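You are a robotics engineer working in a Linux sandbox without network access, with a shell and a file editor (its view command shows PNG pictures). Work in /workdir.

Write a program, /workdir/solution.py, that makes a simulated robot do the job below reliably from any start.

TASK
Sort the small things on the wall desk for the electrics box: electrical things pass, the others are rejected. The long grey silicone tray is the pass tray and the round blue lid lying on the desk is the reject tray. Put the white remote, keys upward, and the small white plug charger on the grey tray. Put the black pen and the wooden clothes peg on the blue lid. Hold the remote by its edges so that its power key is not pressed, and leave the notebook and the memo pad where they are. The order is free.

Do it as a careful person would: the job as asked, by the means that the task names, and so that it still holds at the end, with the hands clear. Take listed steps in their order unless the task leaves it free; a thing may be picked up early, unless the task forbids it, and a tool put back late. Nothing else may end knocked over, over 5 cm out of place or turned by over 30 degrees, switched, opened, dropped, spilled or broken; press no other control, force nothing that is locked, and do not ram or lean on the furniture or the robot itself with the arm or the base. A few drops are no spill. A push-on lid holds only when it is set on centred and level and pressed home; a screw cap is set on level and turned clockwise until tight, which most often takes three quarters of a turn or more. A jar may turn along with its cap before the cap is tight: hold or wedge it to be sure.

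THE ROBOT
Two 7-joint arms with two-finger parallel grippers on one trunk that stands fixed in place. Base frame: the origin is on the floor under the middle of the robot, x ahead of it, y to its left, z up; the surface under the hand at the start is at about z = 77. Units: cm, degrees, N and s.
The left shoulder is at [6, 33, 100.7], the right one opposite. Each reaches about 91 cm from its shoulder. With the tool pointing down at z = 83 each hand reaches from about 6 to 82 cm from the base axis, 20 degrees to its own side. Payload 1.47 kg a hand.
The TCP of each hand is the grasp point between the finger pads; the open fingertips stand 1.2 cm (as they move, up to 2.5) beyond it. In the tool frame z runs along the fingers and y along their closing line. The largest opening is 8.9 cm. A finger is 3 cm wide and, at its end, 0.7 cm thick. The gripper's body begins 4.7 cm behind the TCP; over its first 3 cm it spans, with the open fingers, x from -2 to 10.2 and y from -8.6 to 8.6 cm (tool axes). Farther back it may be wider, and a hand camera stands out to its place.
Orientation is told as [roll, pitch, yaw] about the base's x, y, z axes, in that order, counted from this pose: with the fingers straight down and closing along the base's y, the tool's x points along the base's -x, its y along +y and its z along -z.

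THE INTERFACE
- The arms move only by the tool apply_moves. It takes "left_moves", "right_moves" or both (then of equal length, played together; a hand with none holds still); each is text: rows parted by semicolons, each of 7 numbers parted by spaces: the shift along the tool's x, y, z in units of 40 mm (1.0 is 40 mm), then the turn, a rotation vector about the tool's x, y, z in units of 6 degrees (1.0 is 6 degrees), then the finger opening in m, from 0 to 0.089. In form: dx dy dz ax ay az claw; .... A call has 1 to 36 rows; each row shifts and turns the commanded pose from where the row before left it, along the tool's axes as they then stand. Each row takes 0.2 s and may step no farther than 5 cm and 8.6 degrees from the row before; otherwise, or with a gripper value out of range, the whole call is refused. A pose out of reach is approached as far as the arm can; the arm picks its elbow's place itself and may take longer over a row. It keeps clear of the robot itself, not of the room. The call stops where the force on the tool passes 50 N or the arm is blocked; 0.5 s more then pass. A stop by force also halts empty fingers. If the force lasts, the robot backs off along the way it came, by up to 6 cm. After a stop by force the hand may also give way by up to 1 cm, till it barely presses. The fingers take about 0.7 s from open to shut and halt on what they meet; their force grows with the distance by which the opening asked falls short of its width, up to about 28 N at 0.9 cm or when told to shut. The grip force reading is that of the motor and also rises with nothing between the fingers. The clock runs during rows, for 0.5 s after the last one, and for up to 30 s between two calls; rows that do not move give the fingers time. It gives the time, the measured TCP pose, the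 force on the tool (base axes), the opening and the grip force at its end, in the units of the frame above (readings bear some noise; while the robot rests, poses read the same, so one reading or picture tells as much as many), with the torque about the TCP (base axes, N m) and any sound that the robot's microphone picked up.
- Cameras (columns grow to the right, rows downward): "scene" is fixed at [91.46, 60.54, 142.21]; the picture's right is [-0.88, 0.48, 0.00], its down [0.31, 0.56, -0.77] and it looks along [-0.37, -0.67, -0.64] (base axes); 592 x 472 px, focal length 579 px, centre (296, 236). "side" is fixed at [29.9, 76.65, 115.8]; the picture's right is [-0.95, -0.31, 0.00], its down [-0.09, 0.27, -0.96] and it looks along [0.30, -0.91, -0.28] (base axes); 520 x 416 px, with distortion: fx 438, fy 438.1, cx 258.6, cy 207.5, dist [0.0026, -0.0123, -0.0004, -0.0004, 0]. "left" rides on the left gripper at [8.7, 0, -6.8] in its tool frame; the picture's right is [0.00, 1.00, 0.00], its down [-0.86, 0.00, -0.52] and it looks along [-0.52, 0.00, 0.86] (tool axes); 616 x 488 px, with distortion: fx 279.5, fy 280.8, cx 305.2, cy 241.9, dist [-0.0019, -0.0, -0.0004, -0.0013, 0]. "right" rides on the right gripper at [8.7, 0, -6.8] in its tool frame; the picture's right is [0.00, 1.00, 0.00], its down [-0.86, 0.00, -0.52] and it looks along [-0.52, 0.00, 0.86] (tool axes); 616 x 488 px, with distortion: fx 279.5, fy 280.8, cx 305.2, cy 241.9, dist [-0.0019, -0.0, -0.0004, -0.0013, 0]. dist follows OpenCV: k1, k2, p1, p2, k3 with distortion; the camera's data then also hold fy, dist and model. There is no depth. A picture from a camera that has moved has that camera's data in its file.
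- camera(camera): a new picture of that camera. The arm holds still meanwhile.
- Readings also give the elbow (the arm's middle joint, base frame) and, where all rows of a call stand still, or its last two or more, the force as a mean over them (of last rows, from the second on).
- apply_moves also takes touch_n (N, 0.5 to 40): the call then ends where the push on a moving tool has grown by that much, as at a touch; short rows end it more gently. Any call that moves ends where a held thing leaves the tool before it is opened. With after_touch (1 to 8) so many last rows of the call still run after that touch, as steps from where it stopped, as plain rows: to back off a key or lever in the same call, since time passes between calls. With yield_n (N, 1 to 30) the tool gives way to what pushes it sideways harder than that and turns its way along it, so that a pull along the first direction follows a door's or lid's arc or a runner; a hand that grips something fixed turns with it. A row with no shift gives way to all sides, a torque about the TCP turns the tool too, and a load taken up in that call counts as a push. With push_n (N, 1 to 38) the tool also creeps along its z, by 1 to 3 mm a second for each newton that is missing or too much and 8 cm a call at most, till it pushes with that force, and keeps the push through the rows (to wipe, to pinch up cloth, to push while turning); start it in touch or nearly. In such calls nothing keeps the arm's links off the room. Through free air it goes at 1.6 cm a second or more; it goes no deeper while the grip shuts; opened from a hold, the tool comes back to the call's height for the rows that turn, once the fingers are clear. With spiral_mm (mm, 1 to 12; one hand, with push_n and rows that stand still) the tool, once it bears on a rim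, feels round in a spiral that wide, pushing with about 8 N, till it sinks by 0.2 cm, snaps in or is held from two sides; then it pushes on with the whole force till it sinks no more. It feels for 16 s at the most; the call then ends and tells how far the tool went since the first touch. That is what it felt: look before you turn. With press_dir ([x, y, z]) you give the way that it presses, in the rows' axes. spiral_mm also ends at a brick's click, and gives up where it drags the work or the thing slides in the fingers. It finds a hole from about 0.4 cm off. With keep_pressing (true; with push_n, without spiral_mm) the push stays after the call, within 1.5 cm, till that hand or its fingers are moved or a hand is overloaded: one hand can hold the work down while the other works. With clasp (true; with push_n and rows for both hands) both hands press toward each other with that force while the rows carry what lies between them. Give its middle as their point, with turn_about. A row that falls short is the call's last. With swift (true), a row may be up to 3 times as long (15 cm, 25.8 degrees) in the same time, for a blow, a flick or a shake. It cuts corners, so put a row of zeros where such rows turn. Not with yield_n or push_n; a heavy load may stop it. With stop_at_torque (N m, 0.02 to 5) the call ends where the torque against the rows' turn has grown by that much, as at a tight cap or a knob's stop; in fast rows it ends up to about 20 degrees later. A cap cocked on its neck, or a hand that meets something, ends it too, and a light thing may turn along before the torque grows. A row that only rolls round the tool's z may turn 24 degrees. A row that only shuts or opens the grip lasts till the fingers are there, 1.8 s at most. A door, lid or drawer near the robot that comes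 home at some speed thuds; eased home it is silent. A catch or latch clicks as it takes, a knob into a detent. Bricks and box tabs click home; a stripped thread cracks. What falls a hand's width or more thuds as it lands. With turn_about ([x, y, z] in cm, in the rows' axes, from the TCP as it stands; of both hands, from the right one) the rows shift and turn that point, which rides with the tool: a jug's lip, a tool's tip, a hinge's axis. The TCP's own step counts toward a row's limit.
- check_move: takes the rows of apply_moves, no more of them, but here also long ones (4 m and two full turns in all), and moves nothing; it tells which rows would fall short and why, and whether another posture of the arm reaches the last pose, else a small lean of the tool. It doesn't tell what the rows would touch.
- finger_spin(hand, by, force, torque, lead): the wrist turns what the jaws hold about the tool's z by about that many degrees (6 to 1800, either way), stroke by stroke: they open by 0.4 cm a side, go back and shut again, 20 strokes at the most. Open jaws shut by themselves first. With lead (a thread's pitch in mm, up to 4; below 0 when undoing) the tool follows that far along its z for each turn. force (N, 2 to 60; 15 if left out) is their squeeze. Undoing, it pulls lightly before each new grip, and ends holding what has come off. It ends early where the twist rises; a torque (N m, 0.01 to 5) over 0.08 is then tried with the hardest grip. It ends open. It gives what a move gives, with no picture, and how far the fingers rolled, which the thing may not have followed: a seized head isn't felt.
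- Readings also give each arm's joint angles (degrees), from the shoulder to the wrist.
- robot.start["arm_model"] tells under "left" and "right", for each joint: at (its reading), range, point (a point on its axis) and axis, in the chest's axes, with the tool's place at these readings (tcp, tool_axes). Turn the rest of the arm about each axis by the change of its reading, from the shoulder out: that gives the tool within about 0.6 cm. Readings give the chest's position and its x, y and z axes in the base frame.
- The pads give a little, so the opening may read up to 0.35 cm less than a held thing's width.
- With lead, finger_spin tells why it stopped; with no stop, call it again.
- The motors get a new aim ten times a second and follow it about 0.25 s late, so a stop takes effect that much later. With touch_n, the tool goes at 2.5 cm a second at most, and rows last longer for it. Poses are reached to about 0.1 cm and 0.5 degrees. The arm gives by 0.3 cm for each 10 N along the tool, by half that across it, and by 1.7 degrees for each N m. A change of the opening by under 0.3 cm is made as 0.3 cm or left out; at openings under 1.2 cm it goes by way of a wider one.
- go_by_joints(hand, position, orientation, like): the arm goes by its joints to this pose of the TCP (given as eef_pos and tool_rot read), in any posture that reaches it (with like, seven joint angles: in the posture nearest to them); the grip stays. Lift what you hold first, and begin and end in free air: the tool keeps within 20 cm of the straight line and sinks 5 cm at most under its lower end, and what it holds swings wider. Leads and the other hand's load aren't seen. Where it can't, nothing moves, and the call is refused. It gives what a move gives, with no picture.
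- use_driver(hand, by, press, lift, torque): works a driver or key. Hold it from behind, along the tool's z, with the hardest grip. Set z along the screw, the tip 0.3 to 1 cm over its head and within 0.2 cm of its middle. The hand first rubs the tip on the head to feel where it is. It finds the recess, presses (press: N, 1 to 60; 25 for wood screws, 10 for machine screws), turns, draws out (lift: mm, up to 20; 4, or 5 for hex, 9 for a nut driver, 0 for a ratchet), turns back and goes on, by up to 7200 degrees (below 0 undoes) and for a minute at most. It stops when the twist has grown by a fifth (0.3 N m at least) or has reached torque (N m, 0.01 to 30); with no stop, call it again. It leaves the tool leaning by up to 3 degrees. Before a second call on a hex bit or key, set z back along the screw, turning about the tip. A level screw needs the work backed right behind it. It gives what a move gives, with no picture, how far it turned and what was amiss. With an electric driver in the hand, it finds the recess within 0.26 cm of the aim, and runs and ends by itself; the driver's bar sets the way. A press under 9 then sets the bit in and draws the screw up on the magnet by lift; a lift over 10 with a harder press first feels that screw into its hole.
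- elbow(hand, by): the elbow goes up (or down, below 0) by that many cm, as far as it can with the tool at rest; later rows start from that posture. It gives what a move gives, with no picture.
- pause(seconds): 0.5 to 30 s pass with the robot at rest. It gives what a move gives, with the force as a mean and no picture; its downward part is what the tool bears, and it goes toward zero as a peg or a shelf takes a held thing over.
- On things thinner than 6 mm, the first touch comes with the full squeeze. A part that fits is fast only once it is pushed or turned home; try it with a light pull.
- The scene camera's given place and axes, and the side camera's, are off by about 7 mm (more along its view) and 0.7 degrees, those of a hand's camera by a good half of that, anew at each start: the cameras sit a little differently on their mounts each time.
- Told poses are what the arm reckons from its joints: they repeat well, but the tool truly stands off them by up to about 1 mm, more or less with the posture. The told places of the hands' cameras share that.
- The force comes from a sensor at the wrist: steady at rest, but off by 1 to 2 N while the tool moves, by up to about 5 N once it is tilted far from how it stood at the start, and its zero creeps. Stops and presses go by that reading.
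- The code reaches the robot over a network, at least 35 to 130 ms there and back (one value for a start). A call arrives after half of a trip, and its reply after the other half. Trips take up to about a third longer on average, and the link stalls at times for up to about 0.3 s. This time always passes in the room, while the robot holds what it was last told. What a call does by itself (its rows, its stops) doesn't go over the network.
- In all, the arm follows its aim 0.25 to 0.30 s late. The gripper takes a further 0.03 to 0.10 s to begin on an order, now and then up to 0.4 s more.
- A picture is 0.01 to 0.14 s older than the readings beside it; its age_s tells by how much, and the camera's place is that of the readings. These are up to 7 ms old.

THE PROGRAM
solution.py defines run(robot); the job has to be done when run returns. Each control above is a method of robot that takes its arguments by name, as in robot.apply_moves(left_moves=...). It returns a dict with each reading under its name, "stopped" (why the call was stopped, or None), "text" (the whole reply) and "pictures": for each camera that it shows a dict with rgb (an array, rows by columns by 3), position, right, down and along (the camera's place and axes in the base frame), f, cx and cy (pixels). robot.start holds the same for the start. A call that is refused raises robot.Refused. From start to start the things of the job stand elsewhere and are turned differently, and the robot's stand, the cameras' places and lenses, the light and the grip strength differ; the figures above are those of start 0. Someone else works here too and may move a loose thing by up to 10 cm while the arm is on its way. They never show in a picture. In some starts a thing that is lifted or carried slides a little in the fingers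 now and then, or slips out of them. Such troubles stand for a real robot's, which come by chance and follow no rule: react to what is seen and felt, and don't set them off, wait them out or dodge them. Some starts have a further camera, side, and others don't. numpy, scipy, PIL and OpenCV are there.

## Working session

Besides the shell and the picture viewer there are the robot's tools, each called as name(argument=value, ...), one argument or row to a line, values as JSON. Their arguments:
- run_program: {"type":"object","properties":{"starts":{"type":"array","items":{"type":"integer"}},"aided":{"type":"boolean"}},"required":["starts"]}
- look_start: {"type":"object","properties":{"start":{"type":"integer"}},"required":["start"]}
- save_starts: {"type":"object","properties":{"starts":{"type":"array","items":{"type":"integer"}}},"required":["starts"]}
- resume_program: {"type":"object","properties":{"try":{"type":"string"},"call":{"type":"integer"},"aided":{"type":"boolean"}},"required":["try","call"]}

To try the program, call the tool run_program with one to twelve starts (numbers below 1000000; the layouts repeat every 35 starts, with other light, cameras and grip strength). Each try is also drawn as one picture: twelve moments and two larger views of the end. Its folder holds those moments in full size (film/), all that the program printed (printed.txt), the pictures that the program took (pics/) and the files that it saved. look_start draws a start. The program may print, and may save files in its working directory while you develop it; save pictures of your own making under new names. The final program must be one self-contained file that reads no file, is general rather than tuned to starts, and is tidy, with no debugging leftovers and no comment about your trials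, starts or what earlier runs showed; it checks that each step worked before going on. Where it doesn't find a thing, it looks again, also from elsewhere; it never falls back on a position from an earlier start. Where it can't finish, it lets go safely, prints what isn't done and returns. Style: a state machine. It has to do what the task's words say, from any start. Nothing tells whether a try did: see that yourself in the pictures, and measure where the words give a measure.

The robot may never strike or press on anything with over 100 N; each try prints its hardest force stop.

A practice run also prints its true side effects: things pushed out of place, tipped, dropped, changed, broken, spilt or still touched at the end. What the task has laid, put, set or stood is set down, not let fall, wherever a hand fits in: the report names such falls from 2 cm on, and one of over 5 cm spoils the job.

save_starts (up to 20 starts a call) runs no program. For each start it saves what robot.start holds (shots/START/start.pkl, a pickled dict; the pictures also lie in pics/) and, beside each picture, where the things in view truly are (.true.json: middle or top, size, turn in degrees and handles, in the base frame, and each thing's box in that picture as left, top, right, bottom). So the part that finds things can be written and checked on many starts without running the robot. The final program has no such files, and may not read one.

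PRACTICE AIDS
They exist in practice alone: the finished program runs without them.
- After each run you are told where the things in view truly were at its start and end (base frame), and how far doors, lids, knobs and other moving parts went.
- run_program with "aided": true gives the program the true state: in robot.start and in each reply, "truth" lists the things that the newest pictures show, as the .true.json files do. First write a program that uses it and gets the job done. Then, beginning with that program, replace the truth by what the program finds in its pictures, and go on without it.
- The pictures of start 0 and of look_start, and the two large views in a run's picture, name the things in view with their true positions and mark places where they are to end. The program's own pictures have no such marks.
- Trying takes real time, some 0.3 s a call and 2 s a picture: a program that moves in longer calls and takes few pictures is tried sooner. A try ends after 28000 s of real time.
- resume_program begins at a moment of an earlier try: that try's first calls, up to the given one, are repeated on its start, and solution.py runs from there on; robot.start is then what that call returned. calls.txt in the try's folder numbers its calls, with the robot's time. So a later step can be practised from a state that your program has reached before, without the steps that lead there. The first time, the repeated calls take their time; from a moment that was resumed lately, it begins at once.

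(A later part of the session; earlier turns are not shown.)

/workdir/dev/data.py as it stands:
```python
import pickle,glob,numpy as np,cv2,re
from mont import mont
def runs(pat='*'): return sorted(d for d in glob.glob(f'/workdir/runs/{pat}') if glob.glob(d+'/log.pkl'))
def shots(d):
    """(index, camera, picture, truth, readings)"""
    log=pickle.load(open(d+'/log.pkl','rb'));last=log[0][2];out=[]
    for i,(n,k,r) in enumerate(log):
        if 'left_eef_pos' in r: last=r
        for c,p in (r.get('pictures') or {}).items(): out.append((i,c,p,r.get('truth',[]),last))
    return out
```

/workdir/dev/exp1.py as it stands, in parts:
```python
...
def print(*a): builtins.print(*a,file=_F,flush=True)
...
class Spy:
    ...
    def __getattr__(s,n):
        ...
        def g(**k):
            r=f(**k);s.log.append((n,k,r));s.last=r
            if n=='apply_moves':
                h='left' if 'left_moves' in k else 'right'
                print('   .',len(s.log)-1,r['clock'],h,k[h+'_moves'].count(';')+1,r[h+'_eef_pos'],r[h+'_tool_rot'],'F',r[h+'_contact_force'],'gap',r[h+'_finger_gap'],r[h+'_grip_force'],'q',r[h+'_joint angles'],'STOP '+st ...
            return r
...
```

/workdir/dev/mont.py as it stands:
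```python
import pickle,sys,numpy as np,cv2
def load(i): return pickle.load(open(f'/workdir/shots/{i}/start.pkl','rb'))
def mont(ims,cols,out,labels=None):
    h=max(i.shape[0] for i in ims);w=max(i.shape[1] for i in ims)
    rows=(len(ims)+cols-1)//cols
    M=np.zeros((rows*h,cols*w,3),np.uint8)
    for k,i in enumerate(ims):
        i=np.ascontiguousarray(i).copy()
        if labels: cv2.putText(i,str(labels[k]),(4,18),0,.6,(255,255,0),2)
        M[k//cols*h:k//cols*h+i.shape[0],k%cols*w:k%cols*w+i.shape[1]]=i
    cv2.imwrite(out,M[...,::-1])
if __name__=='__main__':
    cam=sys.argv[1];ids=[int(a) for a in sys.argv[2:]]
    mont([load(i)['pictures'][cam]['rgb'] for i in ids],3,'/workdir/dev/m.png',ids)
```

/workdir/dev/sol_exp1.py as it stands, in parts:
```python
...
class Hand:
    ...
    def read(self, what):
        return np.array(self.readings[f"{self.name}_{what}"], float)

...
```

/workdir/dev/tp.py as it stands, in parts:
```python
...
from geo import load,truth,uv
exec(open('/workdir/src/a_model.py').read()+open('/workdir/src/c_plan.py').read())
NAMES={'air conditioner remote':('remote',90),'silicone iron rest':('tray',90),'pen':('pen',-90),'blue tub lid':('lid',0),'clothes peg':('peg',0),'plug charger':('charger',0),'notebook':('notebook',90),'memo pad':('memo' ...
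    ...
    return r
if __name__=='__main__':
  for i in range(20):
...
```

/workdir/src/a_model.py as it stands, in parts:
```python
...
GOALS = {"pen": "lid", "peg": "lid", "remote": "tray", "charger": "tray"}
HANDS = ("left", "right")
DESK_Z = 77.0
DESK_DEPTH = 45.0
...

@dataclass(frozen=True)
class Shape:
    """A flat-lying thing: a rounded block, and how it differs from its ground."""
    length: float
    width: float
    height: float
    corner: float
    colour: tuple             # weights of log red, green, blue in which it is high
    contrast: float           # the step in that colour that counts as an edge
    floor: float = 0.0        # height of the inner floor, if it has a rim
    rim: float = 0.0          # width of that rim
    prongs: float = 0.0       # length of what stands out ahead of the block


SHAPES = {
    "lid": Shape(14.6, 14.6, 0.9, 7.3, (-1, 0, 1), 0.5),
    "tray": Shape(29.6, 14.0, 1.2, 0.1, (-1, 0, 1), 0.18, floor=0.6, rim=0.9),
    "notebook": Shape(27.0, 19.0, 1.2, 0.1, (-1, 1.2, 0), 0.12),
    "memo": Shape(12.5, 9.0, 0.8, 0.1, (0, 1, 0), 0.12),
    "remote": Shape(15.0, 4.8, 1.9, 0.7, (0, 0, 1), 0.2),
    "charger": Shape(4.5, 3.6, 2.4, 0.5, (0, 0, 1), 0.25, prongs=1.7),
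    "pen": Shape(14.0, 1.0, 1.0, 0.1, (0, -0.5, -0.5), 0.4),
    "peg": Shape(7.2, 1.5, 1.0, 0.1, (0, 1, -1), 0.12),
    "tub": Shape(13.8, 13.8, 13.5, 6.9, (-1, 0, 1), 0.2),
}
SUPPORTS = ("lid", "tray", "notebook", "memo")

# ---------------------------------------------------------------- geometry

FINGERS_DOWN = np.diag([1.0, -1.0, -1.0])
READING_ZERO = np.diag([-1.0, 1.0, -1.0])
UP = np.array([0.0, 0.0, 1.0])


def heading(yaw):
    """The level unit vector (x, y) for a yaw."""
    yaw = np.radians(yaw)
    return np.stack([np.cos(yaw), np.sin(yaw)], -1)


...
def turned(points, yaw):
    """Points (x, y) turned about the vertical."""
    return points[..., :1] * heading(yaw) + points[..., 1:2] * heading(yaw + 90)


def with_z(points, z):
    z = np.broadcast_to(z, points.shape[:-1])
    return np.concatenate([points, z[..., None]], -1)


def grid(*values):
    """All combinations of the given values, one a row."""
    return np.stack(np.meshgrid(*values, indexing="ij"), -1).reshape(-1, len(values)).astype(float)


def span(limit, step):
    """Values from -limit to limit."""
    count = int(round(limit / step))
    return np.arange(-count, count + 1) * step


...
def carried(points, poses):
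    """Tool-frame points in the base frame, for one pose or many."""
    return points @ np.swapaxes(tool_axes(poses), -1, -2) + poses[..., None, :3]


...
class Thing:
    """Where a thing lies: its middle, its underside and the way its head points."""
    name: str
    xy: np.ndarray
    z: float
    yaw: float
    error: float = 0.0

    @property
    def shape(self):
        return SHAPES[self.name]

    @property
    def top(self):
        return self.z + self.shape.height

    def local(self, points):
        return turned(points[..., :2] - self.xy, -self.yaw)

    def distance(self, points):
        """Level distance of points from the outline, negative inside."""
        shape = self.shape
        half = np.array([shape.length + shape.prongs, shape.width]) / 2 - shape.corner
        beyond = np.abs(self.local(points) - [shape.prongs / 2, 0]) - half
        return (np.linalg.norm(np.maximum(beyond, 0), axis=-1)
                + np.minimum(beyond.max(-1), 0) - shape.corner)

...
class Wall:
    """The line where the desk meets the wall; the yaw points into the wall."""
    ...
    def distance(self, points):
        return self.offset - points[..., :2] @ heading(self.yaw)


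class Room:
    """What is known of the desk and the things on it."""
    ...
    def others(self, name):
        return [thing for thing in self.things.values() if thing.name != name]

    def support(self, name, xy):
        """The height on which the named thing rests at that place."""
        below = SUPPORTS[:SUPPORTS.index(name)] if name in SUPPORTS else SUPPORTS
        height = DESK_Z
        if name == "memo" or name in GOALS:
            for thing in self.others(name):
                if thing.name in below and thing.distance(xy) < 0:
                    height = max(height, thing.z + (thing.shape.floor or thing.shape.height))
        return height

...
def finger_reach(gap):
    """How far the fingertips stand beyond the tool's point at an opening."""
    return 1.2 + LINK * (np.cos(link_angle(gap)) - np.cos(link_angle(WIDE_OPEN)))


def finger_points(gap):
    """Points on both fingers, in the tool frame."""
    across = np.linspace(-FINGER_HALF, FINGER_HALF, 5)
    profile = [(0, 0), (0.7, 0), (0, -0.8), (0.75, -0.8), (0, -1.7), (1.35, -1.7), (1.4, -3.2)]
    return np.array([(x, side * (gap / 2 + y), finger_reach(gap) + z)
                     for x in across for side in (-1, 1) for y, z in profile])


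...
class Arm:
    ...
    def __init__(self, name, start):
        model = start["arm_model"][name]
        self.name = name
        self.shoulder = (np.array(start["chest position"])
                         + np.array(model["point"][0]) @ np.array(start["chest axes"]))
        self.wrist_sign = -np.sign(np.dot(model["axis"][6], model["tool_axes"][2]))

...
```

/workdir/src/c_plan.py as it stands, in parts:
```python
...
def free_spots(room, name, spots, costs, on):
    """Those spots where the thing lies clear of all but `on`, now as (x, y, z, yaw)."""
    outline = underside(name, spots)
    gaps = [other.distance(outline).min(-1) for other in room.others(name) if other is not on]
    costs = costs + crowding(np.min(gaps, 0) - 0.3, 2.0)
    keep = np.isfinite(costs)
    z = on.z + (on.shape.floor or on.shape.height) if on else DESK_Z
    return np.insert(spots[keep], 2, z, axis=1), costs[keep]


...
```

View /workdir/dev/m.png

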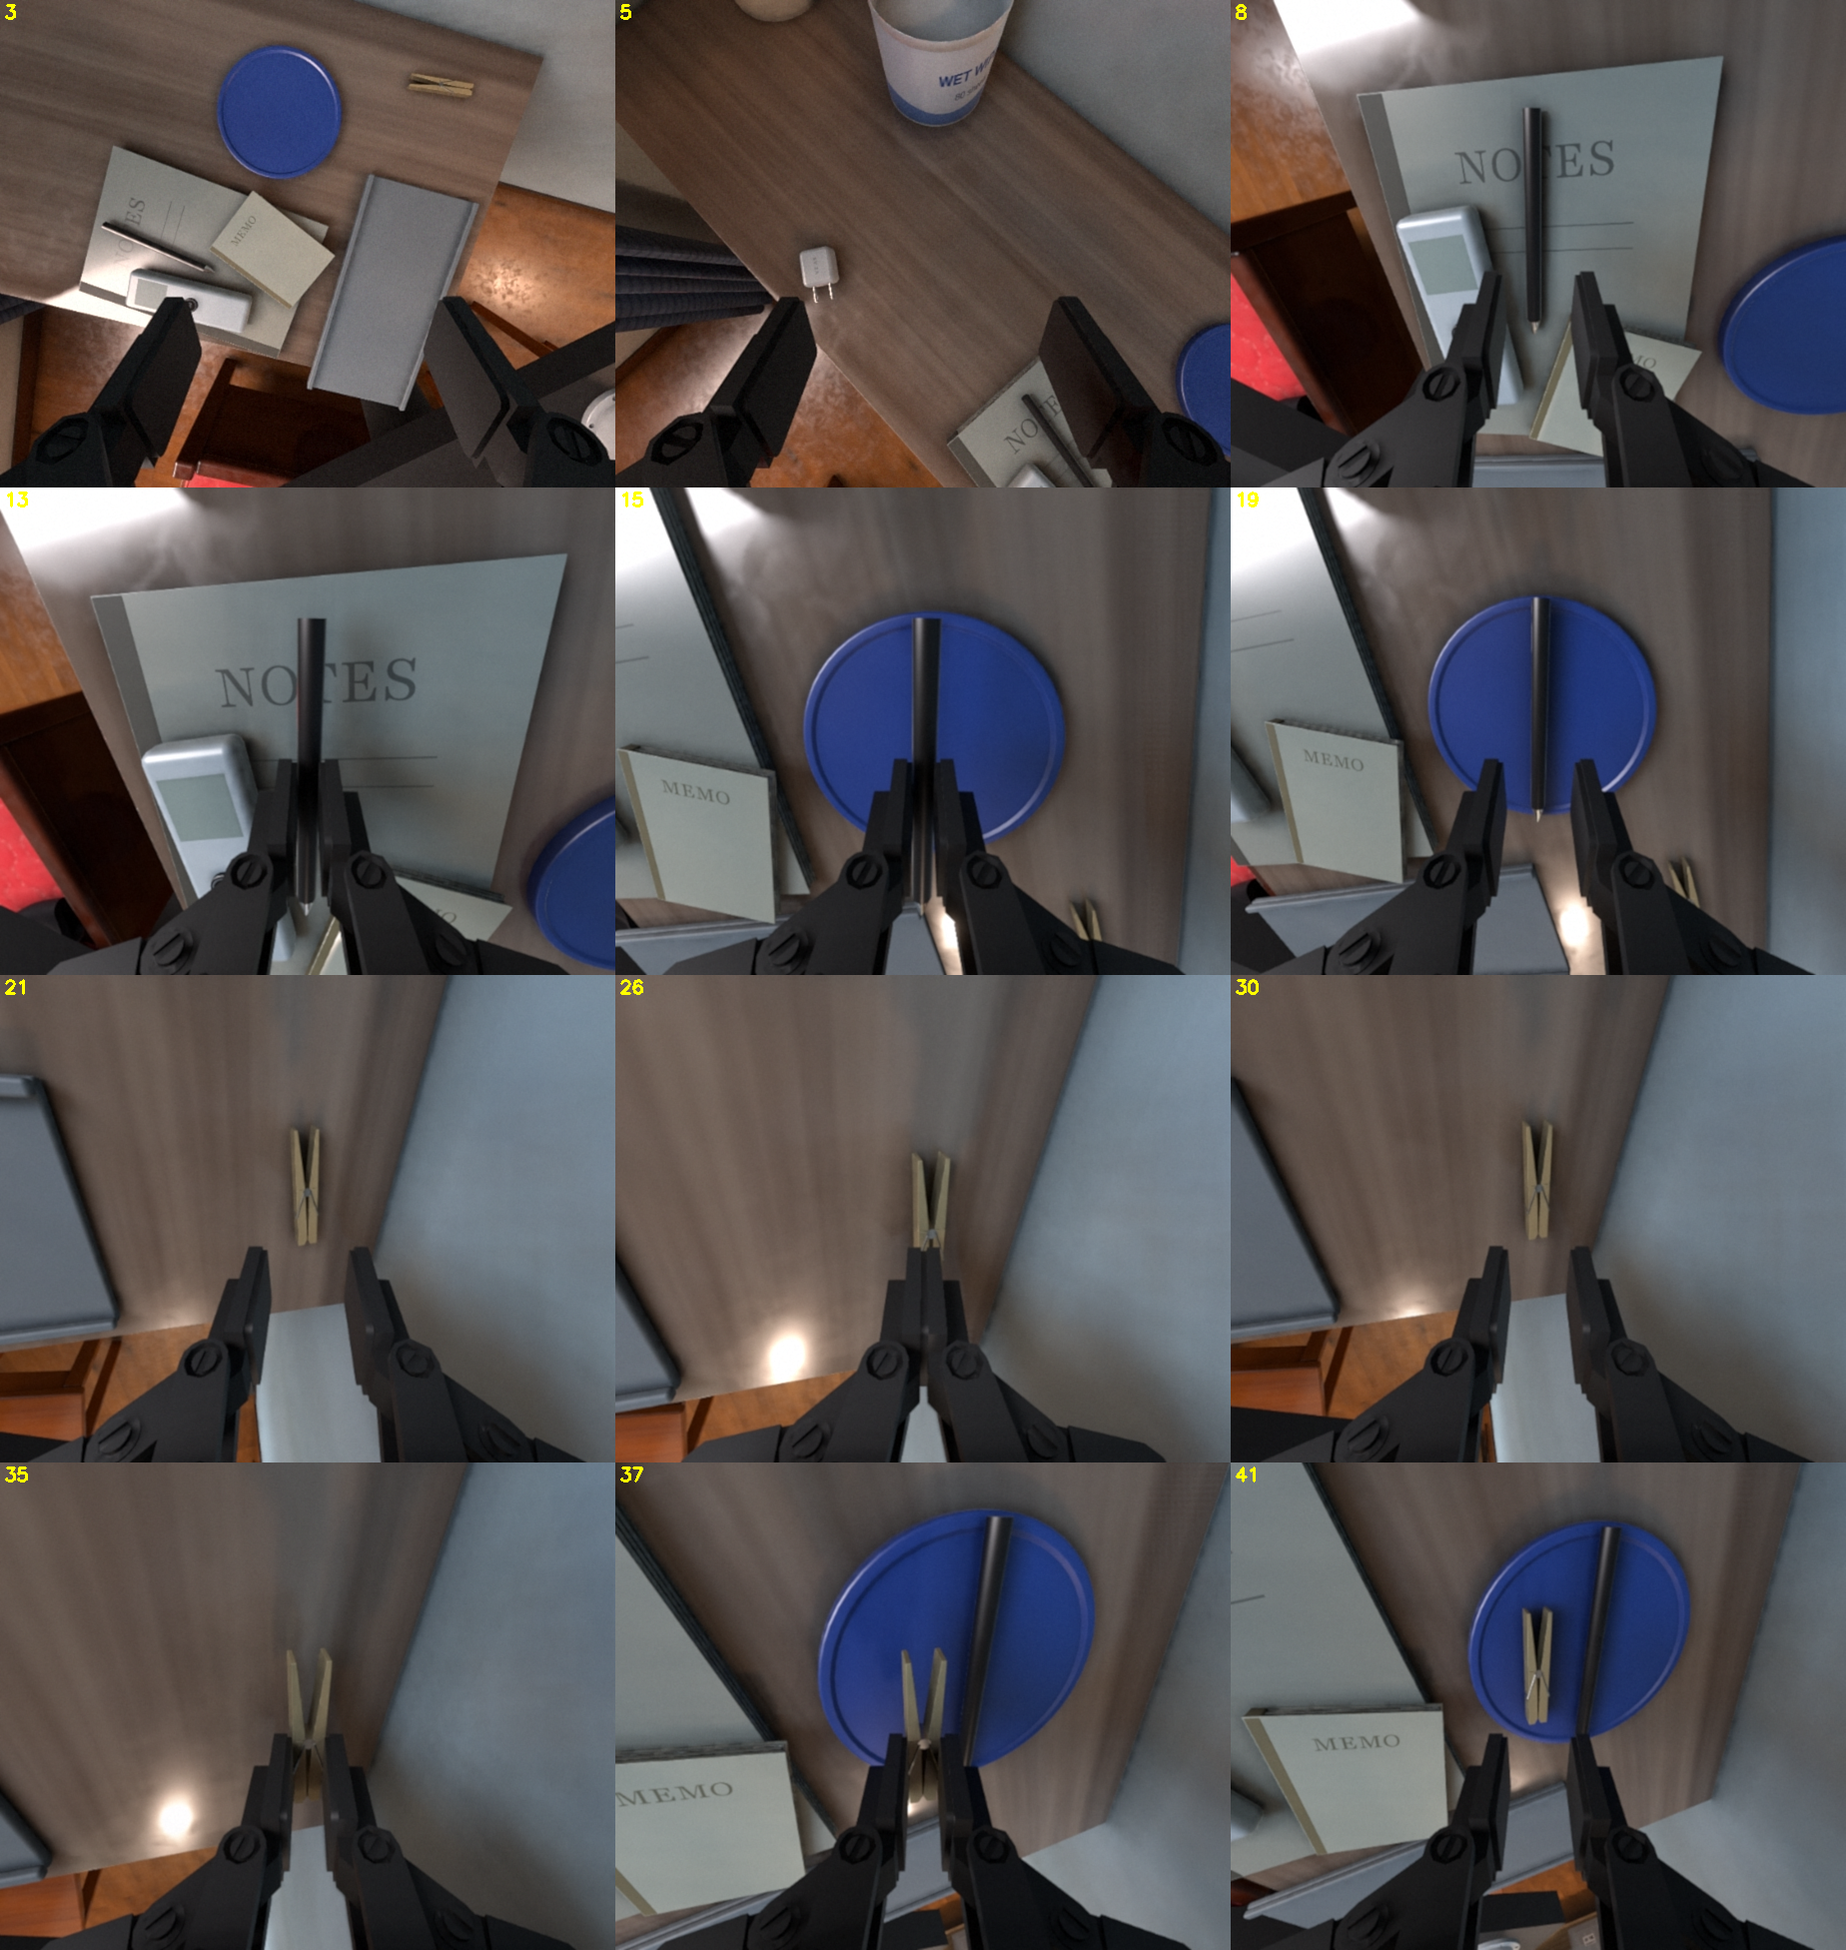

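View /workdir/dev/m1.png

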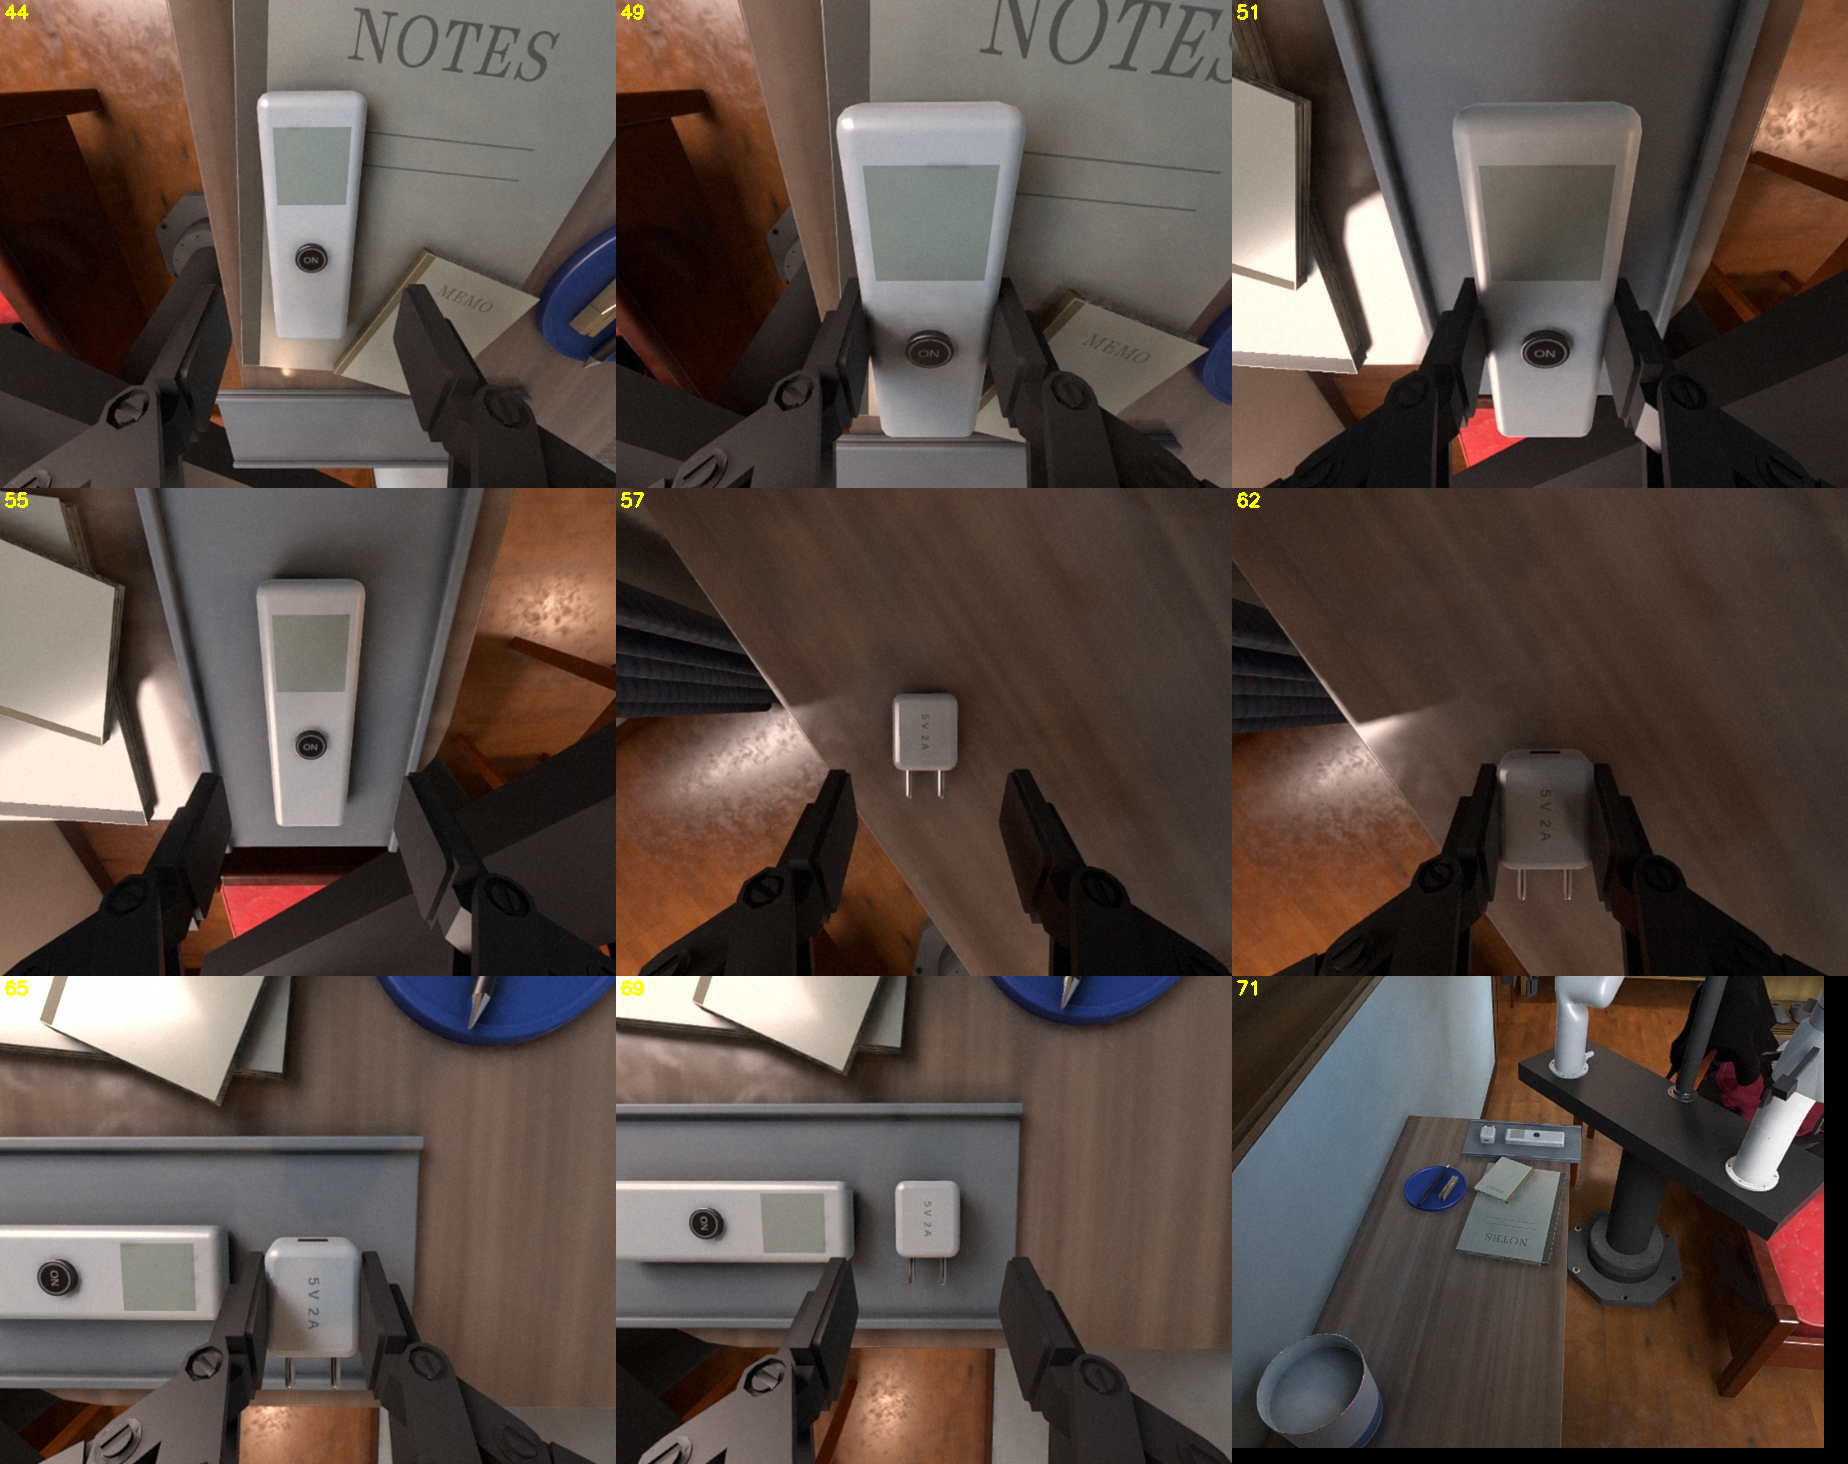

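```bash
cd /workdir/dev; cat > c1.py <<'E'
import sys,time;sys.path.insert(0,'/workdir/dev')
from data import *
exec(open('/workdir/src/a_model.py').read())
def tool(r,h):
    A=Rotation.from_euler('xyz',r[h+'_tool_rot'],degrees=True).as_matrix()@READING_ZERO
    return np.array(r[h+'_eef_pos']),A
OFF=grid(span(1.0,.1),span(1.0,.1),span(1.4,.1))  # camera axes
def outline(g):
    R=finger_reach(g);c=np.array([(1.5,.8,-1.5),(1.5,.7,0),(1.5,0,0),(-1.5,0,0),(-1.5,0,-3)])+[0,g/2,R]
    t=[np.linspace(.15,.85,n)[:,None] for n in (5,4,6,6)]
    p=np.vstack([a+(b-a)*k for a,b,k in zip(c,c[1:],t)]);d=np.vstack([(b-a)+0*k for a,b,k in zip(c,c[1:],t)])
    return np.vstack([p,p*[1,-1,1]]),np.vstack([d,-d*[1,-1,1]])
def evid(p,r,h,px=2.0):
    K=np.array([[p['f'],0,p['cx']],[0,p['fy'],p['cy']],[0,0,1]])
    im=cv2.undistort(p['rgb'],K,np.array(p['dist']))
    L=np.log(cv2.GaussianBlur(im.astype(np.float32),(0,0),1.0)+8)
    t,A=tool(r,h);C=np.array([p['right'],p['down'],p['along']])
    P,D=outline(r[h+'_finger_gap'])
    def pr(P,off):
        q=((P@A.T+t-p['position'])@C.T)[None]-off[:,None]
        q=q@K.T;return (q[...,:2]/q[...,2:]).astype(np.float32)
    z=np.zeros((1,3));T=(pr(P+.01*D,z)-pr(P,z))[0];T/=np.linalg.norm(T,axis=1,keepdims=True);N=np.stack([T[:,1],-T[:,0]],1)
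    U=pr(P,OFF)
    s=lambda U:cv2.remap(L,U,None,cv2.INTER_LINEAR)
    d=s(U+px*N)-s(U-px*N)
    return d,pr,P,im
if __name__=='__main__':
  for d in runs():
    S=shots(d)
    if len(S)<15: continue
    for h in HANDS:
        E=0;out=[]
        for i,c,p,T,r in S:
            if c!=h or r[h+'_grip_force']>5: continue
            dd,pr,P,im=evid(p,r,h)
            e=np.tanh(np.linalg.norm(dd,axis=-1)/.6).mean(1);E=E+e
            if len(out)<4: out.append('%s%.2f'%(OFF[e.argmax()].round(1),e.max()))
        print(d[-11:],h[0],OFF[E.argmax()].round(1),*out)
E
time python c1.py
```

```text
Traceback (most recent call last):
  File "/workdir/dev/c1.py", line 29, in <module>
    S=shots(d)
  File "/workdir/dev/data.py", line 6, in shots
    log=pickle.load(open(d+'/log.pkl','rb'));last=log[0][2];out=[]
                                                  ~~~~~~^^^
IndexError: tuple index out of range

real	0m0.684s
user	0m0.664s
sys	0m0.102s
```

```bash
cd /workdir/dev; rm ../runs/002_start0/log.pkl ../runs/003_start0/log.pkl 2>/dev/null; time python c1.py
```

```text
/004_start0 l [-0.2 -0.2  0.3] [-0.3 -0.1  0.3]0.91 [-0.2 -0.2  0.3]0.92 [-0.2 -0.2  0.3]0.94 [-0.2 -0.1  0.3]0.89
/004_start0 r [ 0.2 -0.2  1.2] [ 0.1 -0.2  1.2]0.95 [ 0.2 -0.3  1.2]0.84 [ 0.2 -0.3  1.1]0.86 [ 0.1 -0.2  1.2]0.96
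005_start10 l [ 0.1 -0.3  1.1] [ 0.  -0.3  1.1]0.74 [ 0.2 -0.3  1.2]0.93 [ 0.2 -0.3  1.2]0.96 [ 0.2 -0.2  1.1]0.75
005_start10 r [-0.1  0.  -0.2] [-0.2  0.1 -0.1]0.98 [-0.1  0.  -0.1]0.86 [-0.1  0.  -0.2]0.90 [-0.2  0.  -0.1]0.93
005_start17 l [-0.1  0.   0.2] [-0.1  0.   0.3]0.84 [-0.1 -0.1  0.3]0.92 [-0.1  0.   0.2]0.91 [-0.1  0.   0.2]0.89
005_start17 r [-0.1 -0.1  1.3] [-0.1 -0.1  1.3]0.97 [-0.1 -0.2  1.2]0.76 [-0.1 -0.2  1.2]0.84 [-0.1 -0.2  1.2]0.89
/005_start4 l [ 0.4 -0.4 -0.1] [ 0.4 -0.5 -0.1]0.82 [ 0.4 -0.5 -0.1]0.97 [ 0.3 -0.4 -0.1]0.95 [ 0.3 -0.5 -0.3]0.78
/005_start4 r [ 0.1 -0.2  0.1] [ 0.1 -0.2  0.1]0.97 [ 0.1 -0.2  0. ]0.91 [ 0.  -0.1  0.1]0.85 [ 0.1 -0.2  0.1]0.84
/005_start6 l [-0.3 -0.1 -0.3] [-0.3 -0.1 -0.3]0.91 [-0.2 -0.1 -0.2]0.97 [-0.2 -0.1 -0.3]0.91 [-0.3 -0.1 -0.2]0.85
/005_start6 r [ 0.   0.2 -0.7] [ 0.   0.2 -0.7]0.96
/007_start1 l [0.5 0.2 0.2] [0.4 0.1 0.1]0.88 [0.5 0.2 0.2]0.97 [0.5 0.2 0.1]0.94 [0.5 0.2 0.1]0.89
/007_start1 r [-0.1  0.   0.2] [-0.1  0.   0.2]0.94 [0.  0.  0.2]0.74 [0.  0.  0.2]0.82 [-0.1  0.   0.1]0.85
007_start11 l [ 0.2  0.1 -0.1] [ 0.1  0.  -0.1]0.91 [ 0.2  0.1 -0.1]0.98 [ 0.2  0.1 -0.1]0.98 [ 0.2  0.1 -0.2]0.80
007_start11 r [-0.4  0.1  0.7] [-0.4  0.1  0.7]0.95 [-0.4  0.1  0.7]0.85 [-0.4  0.   0.5]0.83 [-0.4  0.1  0.7]0.94
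/007_start2 l [ 0.2 -0.1  0.4] [ 0.1 -0.1  0.4]0.88 [ 0.3 -0.1  0.5]0.93 [ 0.2 -0.1  0.5]0.93 [ 0.2 -0.1  0.3]0.81
/007_start2 r [ 0.3 -0.1  0.7] [ 0.2 -0.1  0.9]0.91 [ 0.3 -0.1  0.9]0.85 [ 0.3 -0.1  0.8]0.88 [ 0.3 -0.1  0.8]0.96
/007_start3 l [-0.3  0.   0.8] [-0.3  0.1  0.8]0.85 [-0.3  0.   0.8]0.94 [-0.3  0.   0.8]0.97 [-0.3  0.   0.8]0.79
/007_start3 r [-0.1  0.1  0.9] [-0.1  0.2  0.9]0.96 [-0.1  0.1  0.8]0.80 [-0.1  0.1  0.8]0.90 [-0.1  0.1  0.8]0.86
/007_start5 l [ 0.2  0.1 -0.2] [ 0.1  0.1 -0.2]0.81 [ 0.2  0.1 -0.2]0.94 [ 0.2  0.1 -0.1]0.93 [ 0.2  0.1 -0.1]0.90
/007_start5 r [0.1 0.  0.6] [0.  0.  0.7]0.96 [0.1 0.  0.5]0.76 [0.1 0.  0.6]0.87 [0.1 0.  0.6]0.84
/007_start7 l [ 0.5 -0.1 -0.5] [ 0.5 -0.1 -0.4]0.79 [ 0.4 -0.1 -0.4]0.95 [ 0.4 -0.1 -0.4]0.91 [ 0.4 -0.1 -0.5]0.87
/007_start7 r [ 0.1 -0.2 -0.3] [ 0.1 -0.3 -0.3]0.97 [ 0.  -0.2 -0.4]0.78 [ 0.  -0.2 -0.3]0.86 [ 0.1 -0.2 -0.3]0.92
/007_start8 l [ 0.1  0.2 -0.6] [ 0.2  0.1 -0.6]0.89 [ 0.1  0.2 -0.6]0.97 [ 0.1  0.2 -0.6]0.97 [ 0.1  0.1 -0.7]0.80
/007_start8 r [ 0.1 -0.3  1.4] [ 0.2 -0.3  1.4]0.90 [ 0.  -0.3  1.4]0.85 [ 0.  -0.3  1.4]0.89 [ 0.1 -0.3  1.4]0.88
/007_start9 l [-0.4 -0.8  0.3] [-0.4 -0.8  0.3]0.83 [-0.4 -0.8  0.3]0.95 [-0.4 -0.8  0.3]0.94 [-0.4 -0.8  0.4]0.77
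/007_start9 r [ 0.3  0.4 -0.2] [ 0.2  0.4 -0.1]0.95 [ 0.3  0.4 -0.2]0.77 [ 0.3  0.3 -0.2]0.85
real	0m6.890s
user	0m7.211s
sys	0m1.105s
```

```bash
cd /workdir/src; python - <<'E'
s=open('a_model.py').read()
a=s.index('@dataclass(frozen=True)\nclass Shape');b=s.index('SUPPORTS =')
s=s[:a]+'''@dataclass(frozen=True)
class Shape:
    """A flat-lying thing: a rounded block, and how it differs from its ground."""
    length: float
    width: float
    height: float
    corner: float
    colour: tuple             # weights of log red, green, blue in which it is high
    contrast: float           # the step in that colour that counts as an edge
    bevel: float = 0.0        # how far its rounded edges lie below its top
    floor: float = 0.0        # height of the inner floor, if it has a rim
    rim: float = 0.0          # width of that rim
    prongs: float = 0.0       # length of what stands out ahead of the block
    marks: tuple = ()         # pairs of points on it that differ in its colour


def mirrored(*pairs):
    return tuple(tuple((x, side * y, z) for x, y, z in pair) for pair in pairs for side in (-1, 1))


KEY = mirrored(*[((-0.5 + x, 0.45, 2.1), (-0.5 + 3 * x, 1.5, 1.9)) for x in (-0.4, 0.4)])
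PRONGS = mirrored(*[((x, 0.9, 1.2), (x, 1.5, 1.2)) for x in (2.9, 3.3, 3.7)])
NOTCH = mirrored(*[((x, 0.0, 0.9), (x, 0.58, 0.9)) for x in (-3.2, -2.6, -2.0)])

SHAPES = {
    "lid": Shape(14.6, 14.6, 0.9, 7.3, (-1, 0, 1), 0.5, bevel=0.1),
    "tray": Shape(29.6, 14.0, 1.2, 0.1, (-1, 0, 1), 0.18, floor=0.6, rim=0.9),
    "notebook": Shape(27.0, 19.0, 1.2, 0.1, (-1, 1.2, 0), 0.12),
    "memo": Shape(12.5, 9.0, 0.8, 0.1, (0, 1, 0), 0.12),
    "remote": Shape(15.0, 4.8, 1.9, 0.7, (0, 0, 1), 0.2, bevel=0.25, marks=KEY),
    "charger": Shape(4.5, 3.6, 2.4, 0.5, (0, 0, 1), 0.25, bevel=0.25, prongs=1.7, marks=PRONGS),
    "pen": Shape(13.2, 1.0, 1.0, 0.1, (0, -0.5, -0.5), 0.4, bevel=0.35),
    "peg": Shape(7.2, 1.5, 1.0, 0.1, (0, 1, -1), 0.12, marks=NOTCH),
    "tub": Shape(13.8, 13.8, 13.5, 6.9, (-1, 0, 1), 0.2),
}
'''+s[b:]
s=s.replace('''        height = DESK_Z
        if name == "memo" or name in GOALS:
            for thing in self.others(name):
                if thing.name in below and thing.distance(xy) < 0:
                    height = max(height, thing.z + (thing.shape.floor or thing.shape.height))
        return height''','''        height = np.full(xy.shape[:-1], DESK_Z)
        if name == "memo" or name in GOALS:
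            for thing in self.others(name):
                if thing.name in below:
                    height = np.where(thing.distance(xy) < 0, np.maximum(height, thing.seat), height)
        return height''')
s=s.replace('''    def local(self, points):''','''    @property
    def seat(self):
        """The height at which other things rest on it."""
        return self.z + (self.shape.floor or self.shape.height)

    def local(self, points):''')
open('a_model.py','w').write(s)
s=open('c_plan.py').read()
s=s.replace('z = on.z + (on.shape.floor or on.shape.height) if on else DESK_Z','z = on.seat if on else DESK_Z')
open('c_plan.py','w').write(s)
E
cat > b_vision.py <<'E'


# ---------------------------------------------------------------- seeing

SIDE_PROBES = 8
MOUNT_SHIFTS = grid(span(1.2, 0.1), span(1.2, 0.1), span(2.2, 0.2))
CHUNK = 4000


class View:
    """A picture in log colours; what can't be seen in it is not a number."""

    def __init__(self, picture):
        self.lens = np.array([[picture["f"], 0, picture["cx"]],
                              [0, picture.get("fy", picture["f"]), picture["cy"]], [0, 0, 1]])
        self.axes = np.array([picture["right"], picture["down"], picture["along"]])
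        self.position = np.array(picture["position"], float)
        rgb = cv2.undistort(picture["rgb"], self.lens, np.array(picture.get("dist", [0.0] * 5)))
        rgb = cv2.GaussianBlur(rgb.astype(np.float32), (0, 0), 1.0)
        self.logs = np.log(rgb + 8)
        self.logs[rgb.min(-1) > 250] = np.nan
        self.logs[:2] = self.logs[-2:] = self.logs[:, :2] = self.logs[:, -2:] = np.nan

    def pixels(self, points):
        image = (points - self.position) @ (self.lens @ self.axes).T
        return (image[..., :2] / np.maximum(image[..., 2:], 0.5)).astype(np.float32)

    def hide(self, points):
        mask = np.zeros(self.logs.shape[:2], np.uint8)
        cv2.fillConvexPoly(mask, cv2.convexHull(self.pixels(points).astype(np.int32)), 1)
        self.logs[cv2.dilate(mask, np.ones((7, 7))) > 0] = np.nan

    def shows(self, points):
        columns, rows = np.moveaxis(self.pixels(points), -1, 0)
        rows = np.clip(rows, 0, self.logs.shape[0] - 1).astype(int)
        columns = np.clip(columns, 0, self.logs.shape[1] - 1).astype(int)
        return np.isfinite(self.logs[rows, columns, 0])

    def grain(self, point):
        """The size of a pixel on the desk at that point."""
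        way = point - self.position
        return way @ way / abs(way[2]) / self.lens[0, 0]

    def channel(self, colour):
        return self.logs @ np.float32(colour)

    def sample(self, channel, places, points):
        """A channel's values at points of a thing, for each of its places (x, y, z, yaw)."""
        lens = self.lens @ self.axes
        along = heading(places[:, 3])
        columns = [along @ lens[:, :2].T, along @ [lens[:, 1], -lens[:, 0]],
                   np.broadcast_to(lens[:, 2], (len(places), 3)),
                   (places[:, :3] - self.position) @ lens.T]
        matrices = np.stack(columns, -1).swapaxes(0, 1).astype(np.float32)
        u, v, w = matrices @ np.vstack([points.T, np.ones(len(points))]).astype(np.float32)
        w = np.maximum(w, 0.5)
        return pick(channel, u / w, v / w)


def pick(image, columns, rows):
    return cv2.remap(image, columns, rows, cv2.INTER_LINEAR, borderValue=(np.nan,) * 3)


class Mount:
    """Learns from the outlines of its own fingers how a hand's camera truly sits."""

    def __init__(self):
        self.evidence = -0.01 * np.sum((MOUNT_SHIFTS * [1, 1, 0.5]) ** 2, 1)

    def view(self, picture, pose, gap):
        view = View(picture)
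        corners = np.array([(1.5, 0.8, -1.5), (1.5, 0.7, 0), (1.5, 0, 0), (-1.5, 0, 0), (-1.5, 0, -3)])
        corners = corners + [0, gap / 2, finger_reach(gap)]
        if gap > 5.5:
            for side in (-1, 1):
                self.weigh(view, carried(corners * [1, side, 1], pose))
        view.position += MOUNT_SHIFTS[self.evidence.argmax()] @ view.axes
        links = np.array([(x, y, z) for x in (-1.6, 1.6) for y, z in ((0.3, -3.3), (2.3, -3.6))])
        links = np.vstack([links + [0, gap / 2, finger_reach(gap)],
                           grid((-1.6, 1.6), (0.5, 7.0), (-6.5,))])
        for side in (-1, 1):
            finger = finger_points(gap)
            view.hide(carried(finger[side * finger[:, 1] > 0], pose))
            view.hide(carried(links * [1, side, 1], pose))
        return view

    def weigh(self, view, corners):
        for start, end in zip(corners, corners[1:]):
            along = view.pixels(end) - view.pixels(start)
            across = 2.0 * along[::-1] * np.float32([1, -1]) / np.linalg.norm(along)
            edge = np.linspace(start, end, 7)[1:-1] - (MOUNT_SHIFTS @ view.axes)[:, None]
            one, other = (pick(view.logs, *np.moveaxis(view.pixels(edge) + step, -1, 0).copy())
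                          for step in (across, -across))
            self.evidence += np.nan_to_num(np.tanh(np.linalg.norm(one - other, axis=-1) / 0.6)).mean(1)


def probes(shape, reach):
    """Points just inside a thing's top edge, and just outside it at its top and its foot."""
    half = np.array([shape.length, shape.width]) / 2
    along = np.linspace(-1, 1, 2 * SIDE_PROBES + 1)[1::2]
    box = half * np.vstack([turned(grid([1], along), yaw) for yaw in (0, 90, 180, 270)])
    core = np.clip(box, shape.corner - half, half - shape.corner)
    outward = (box - core) / np.linalg.norm(box - core, axis=1, keepdims=True)
    edge = core + shape.corner * outward
    inset = min(reach, 0.35 * shape.width)
    inside = np.clip(edge - inset * outward, inset - half, half - inset)
    outside = edge + reach * outward
    top = shape.height - shape.bevel
    return np.vstack([with_z(inside, top), with_z(outside, top), with_z(outside, shape.bevel)])


def steps(view, channel, shape, places, reach):
    """How clearly each probe shows the thing's edge, from -1 to 1, at each place."""
    inside, high, low = np.split(view.sample(channel, places, probes(shape, reach)), 3, axis=1)
    return np.tanh((inside - np.minimum(high, low)) / shape.contrast)


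def marks(view, channel, shape, places):
    """How clearly the thing's marks show, from 0 to 1, at each place."""
    if not shape.marks:
        return np.zeros(len(places))
    values = view.sample(channel, places, np.reshape(shape.marks, (-1, 3)))
    return np.nan_to_num(np.tanh(np.abs(values[:, ::2] - values[:, 1::2]) / shape.contrast), nan=0.4).mean(1)


def match(view, channel, shape, places, reach):
    return np.concatenate([np.nan_to_num(steps(view, channel, shape, part, reach), nan=0.3).mean(1)
                           for part in np.array_split(places, len(places) // CHUNK + 1)])


@dataclass(frozen=True)
class Sighting:
    thing: Thing
    edges: float              # how clear the part of its outline is that shows
    worst: float              # the same for its least clear side
    shown: float              # the share of its outline that shows
    marks: float


def sightings(view, room, name, shape, xy, yaws=None, z=None):
    """The best fits of a shape that begin from the points xy, the best first."""
    channel = view.channel(shape.colour)
    reach = coarse_reach(shape)
    lever = np.hypot(shape.length, shape.width) / 2 if 2 * shape.corner < shape.width else np.inf
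    if yaws is None:
        yaws = np.linspace(0, 180, int(np.pi * lever / (1.3 * reach)) if lever < np.inf else 1, endpoint=False)
    points = with_z(xy, room.support(name, xy) if z is None else z)
    places = np.column_stack([np.repeat(points, len(yaws), 0), np.tile(yaws, len(points))])
    scores = match(view, channel, shape, places, reach)
    seeds = []
    for place in places[np.argsort(-scores)[:600]]:
        if len(seeds) < 8 and all(np.linalg.norm(place[:2] - seed[:2]) > 2.5 * reach for seed in seeds):
            seeds.append(place)
    found = []
    moves = grid(span(1, 0.5), span(1, 0.5), [0], np.degrees(span(1, 0.5) / lever) if lever < np.inf else [0])
    for place in seeds:
        grain = view.grain(place[:3])
        for step in reach * 0.6 ** np.arange(7):
            tries = place + step * moves
            place = tries[match(view, channel, shape, tries, max(step, 2 * grain, 0.2)).argmax()]
            place[2] = room.support(name, place[:2]) if z is None else z
        both = place + [[0, 0, 0, 0], [0, 0, 0, 180]]
        clear = marks(view, channel, shape, both)
        place = both[clear.argmax()]
        sides = steps(view, channel, shape, place[None], max(2.5 * grain, 0.35)).reshape(4, -1)
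        shown = np.isfinite(sides)
        if shown.any():
            worst = min((np.nanmean(side) for side in sides if np.isfinite(side).sum() > 2), default=0.0)
            thing = Thing(name, place[:2], place[2], place[3], 3 * grain / shown.mean())
            found.append(Sighting(thing, np.nanmean(sides), worst, shown.mean(), clear.max()))
    return found


def coarse_reach(shape):
    return float(np.clip(0.25 * shape.width, 0.55, 1.4))


def desk_points(view, room, step):
    """Points on the desk that a view shows."""
    xy = view.position[:2] + grid(span(80, step), span(80, step))
    xy = xy[view.shows(with_z(xy, DESK_Z + 1))]
    if room.wall:
        xy = xy[np.abs(room.wall.distance(xy) - DESK_DEPTH / 2) < DESK_DEPTH / 2]
    return xy
E
cat > ../dev/vt.py <<'E'
import sys,time,pickle;sys.path.insert(0,'/workdir/dev')
from data import *
exec(open('/workdir/src/a_model.py').read()+open('/workdir/src/b_vision.py').read())
NAMES={'air conditioner remote':('remote',90),'silicone iron rest':('tray',90),'pen':('pen',-90),'blue tub lid':('lid',0),'clothes peg':('peg',0),'plug charger':('charger',0),'notebook':('notebook',90),'memo pad':('memo',90),'wet wipes tub':('tub',0)}
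def tthing(t):
    n,dy=NAMES[t['name']];xy=np.array(t['centre'][:2]);yaw=t['yaw']+dy
    if n=='charger': xy=xy-.85*heading(yaw)
    if n=='peg': xy=xy+.38*heading(yaw+90)
    if n=='pen': xy=xy-.4*heading(yaw)
    return Thing(n,xy,t['foot_top_z'][0],yaw,t['tilt'] if n!='lid' else 0)
def hpose(r,h):
    axes = Rotation.from_euler("xyz", r[h+'_tool_rot'], degrees=True).as_matrix()
    yaw, roll, pitch = Rotation.from_matrix(axes @ READING_ZERO @ FINGERS_DOWN).as_euler("ZXY", degrees=True)
    return np.array([*r[h+'_eef_pos'],yaw,-pitch,roll])
def views(d):
    """(index,cam,view,true room,names listed,held,picture)"""
    S=shots(d);M={h:Mount() for h in HANDS};things={};wall=None
    for s in S[::-1]:
        for t in s[3]:
            if t['name'] in NAMES: th=tthing(t);things[th.name]=th
            if t['name']=='right desk drawer': wall=Wall(-45,(t['centre'][0]-t['centre'][1])*2**-.5+28.4)
    if wall is None: wall=Wall(-45,75.7 if things['lid'].xy@heading(-45)>64.5 else 70.7)
    for i,c,p,T,r in S:
        listed=[]
        for t in T:
            if t['name'] in NAMES: th=tthing(t);things[th.name]=th;listed.append(th.name)
        room=Room();room.things=dict(things);room.wall=wall
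        v=M[c].view(p,hpose(r,c),r[c+'_finger_gap']) if c in HANDS else View(p)
        yield i,c,v,room,listed,(c in HANDS and r[c+'_grip_force']>5),p
def draw(im,v,th,col):
    sh=th.shape;P=probes(sh,0)[:32];P=with_z(th.xy+turned(P[:,:2],th.yaw),th.z+P[:,2])
    for u in v.pixels(P): cv2.circle(im,(int(round(u[0]*8)),int(round(u[1]*8))),10,col,-1,shift=3)
    for pr in sh.marks:
        P=np.array(pr);P=with_z(th.xy+turned(P[:,:2],th.yaw),th.z+P[:,2])
        for u in v.pixels(P): cv2.circle(im,(int(round(u[0]*8)),int(round(u[1]*8))),8,(255,0,255),-1,shift=3)
def rgb(v):
    im=np.exp(v.logs)-8;im[np.isnan(im)]=0;return np.ascontiguousarray(np.clip(im,0,255).astype(np.uint8))
if __name__=='__main__':
    ims=[];lab=[]
    for i,c,v,room,listed,held,p in views('/workdir/runs/007_start3'):
        if i in (0,3,8,21,44,57,65,41) and c in HANDS:
            im=cv2.addWeighted(rgb(v),.6,p['rgb'],.6,0)
            for n in listed:
                if n!='tub': draw(im,v,room.things[n],(0,255,0))
            ims.append(im);lab.append(i)
    mont(ims,3,'/workdir/dev/m.png',lab)
E
cd ../dev; time python vt.py
```

```text
real	0m2.284s
user	0m2.164s
sys	0m0.204s
```

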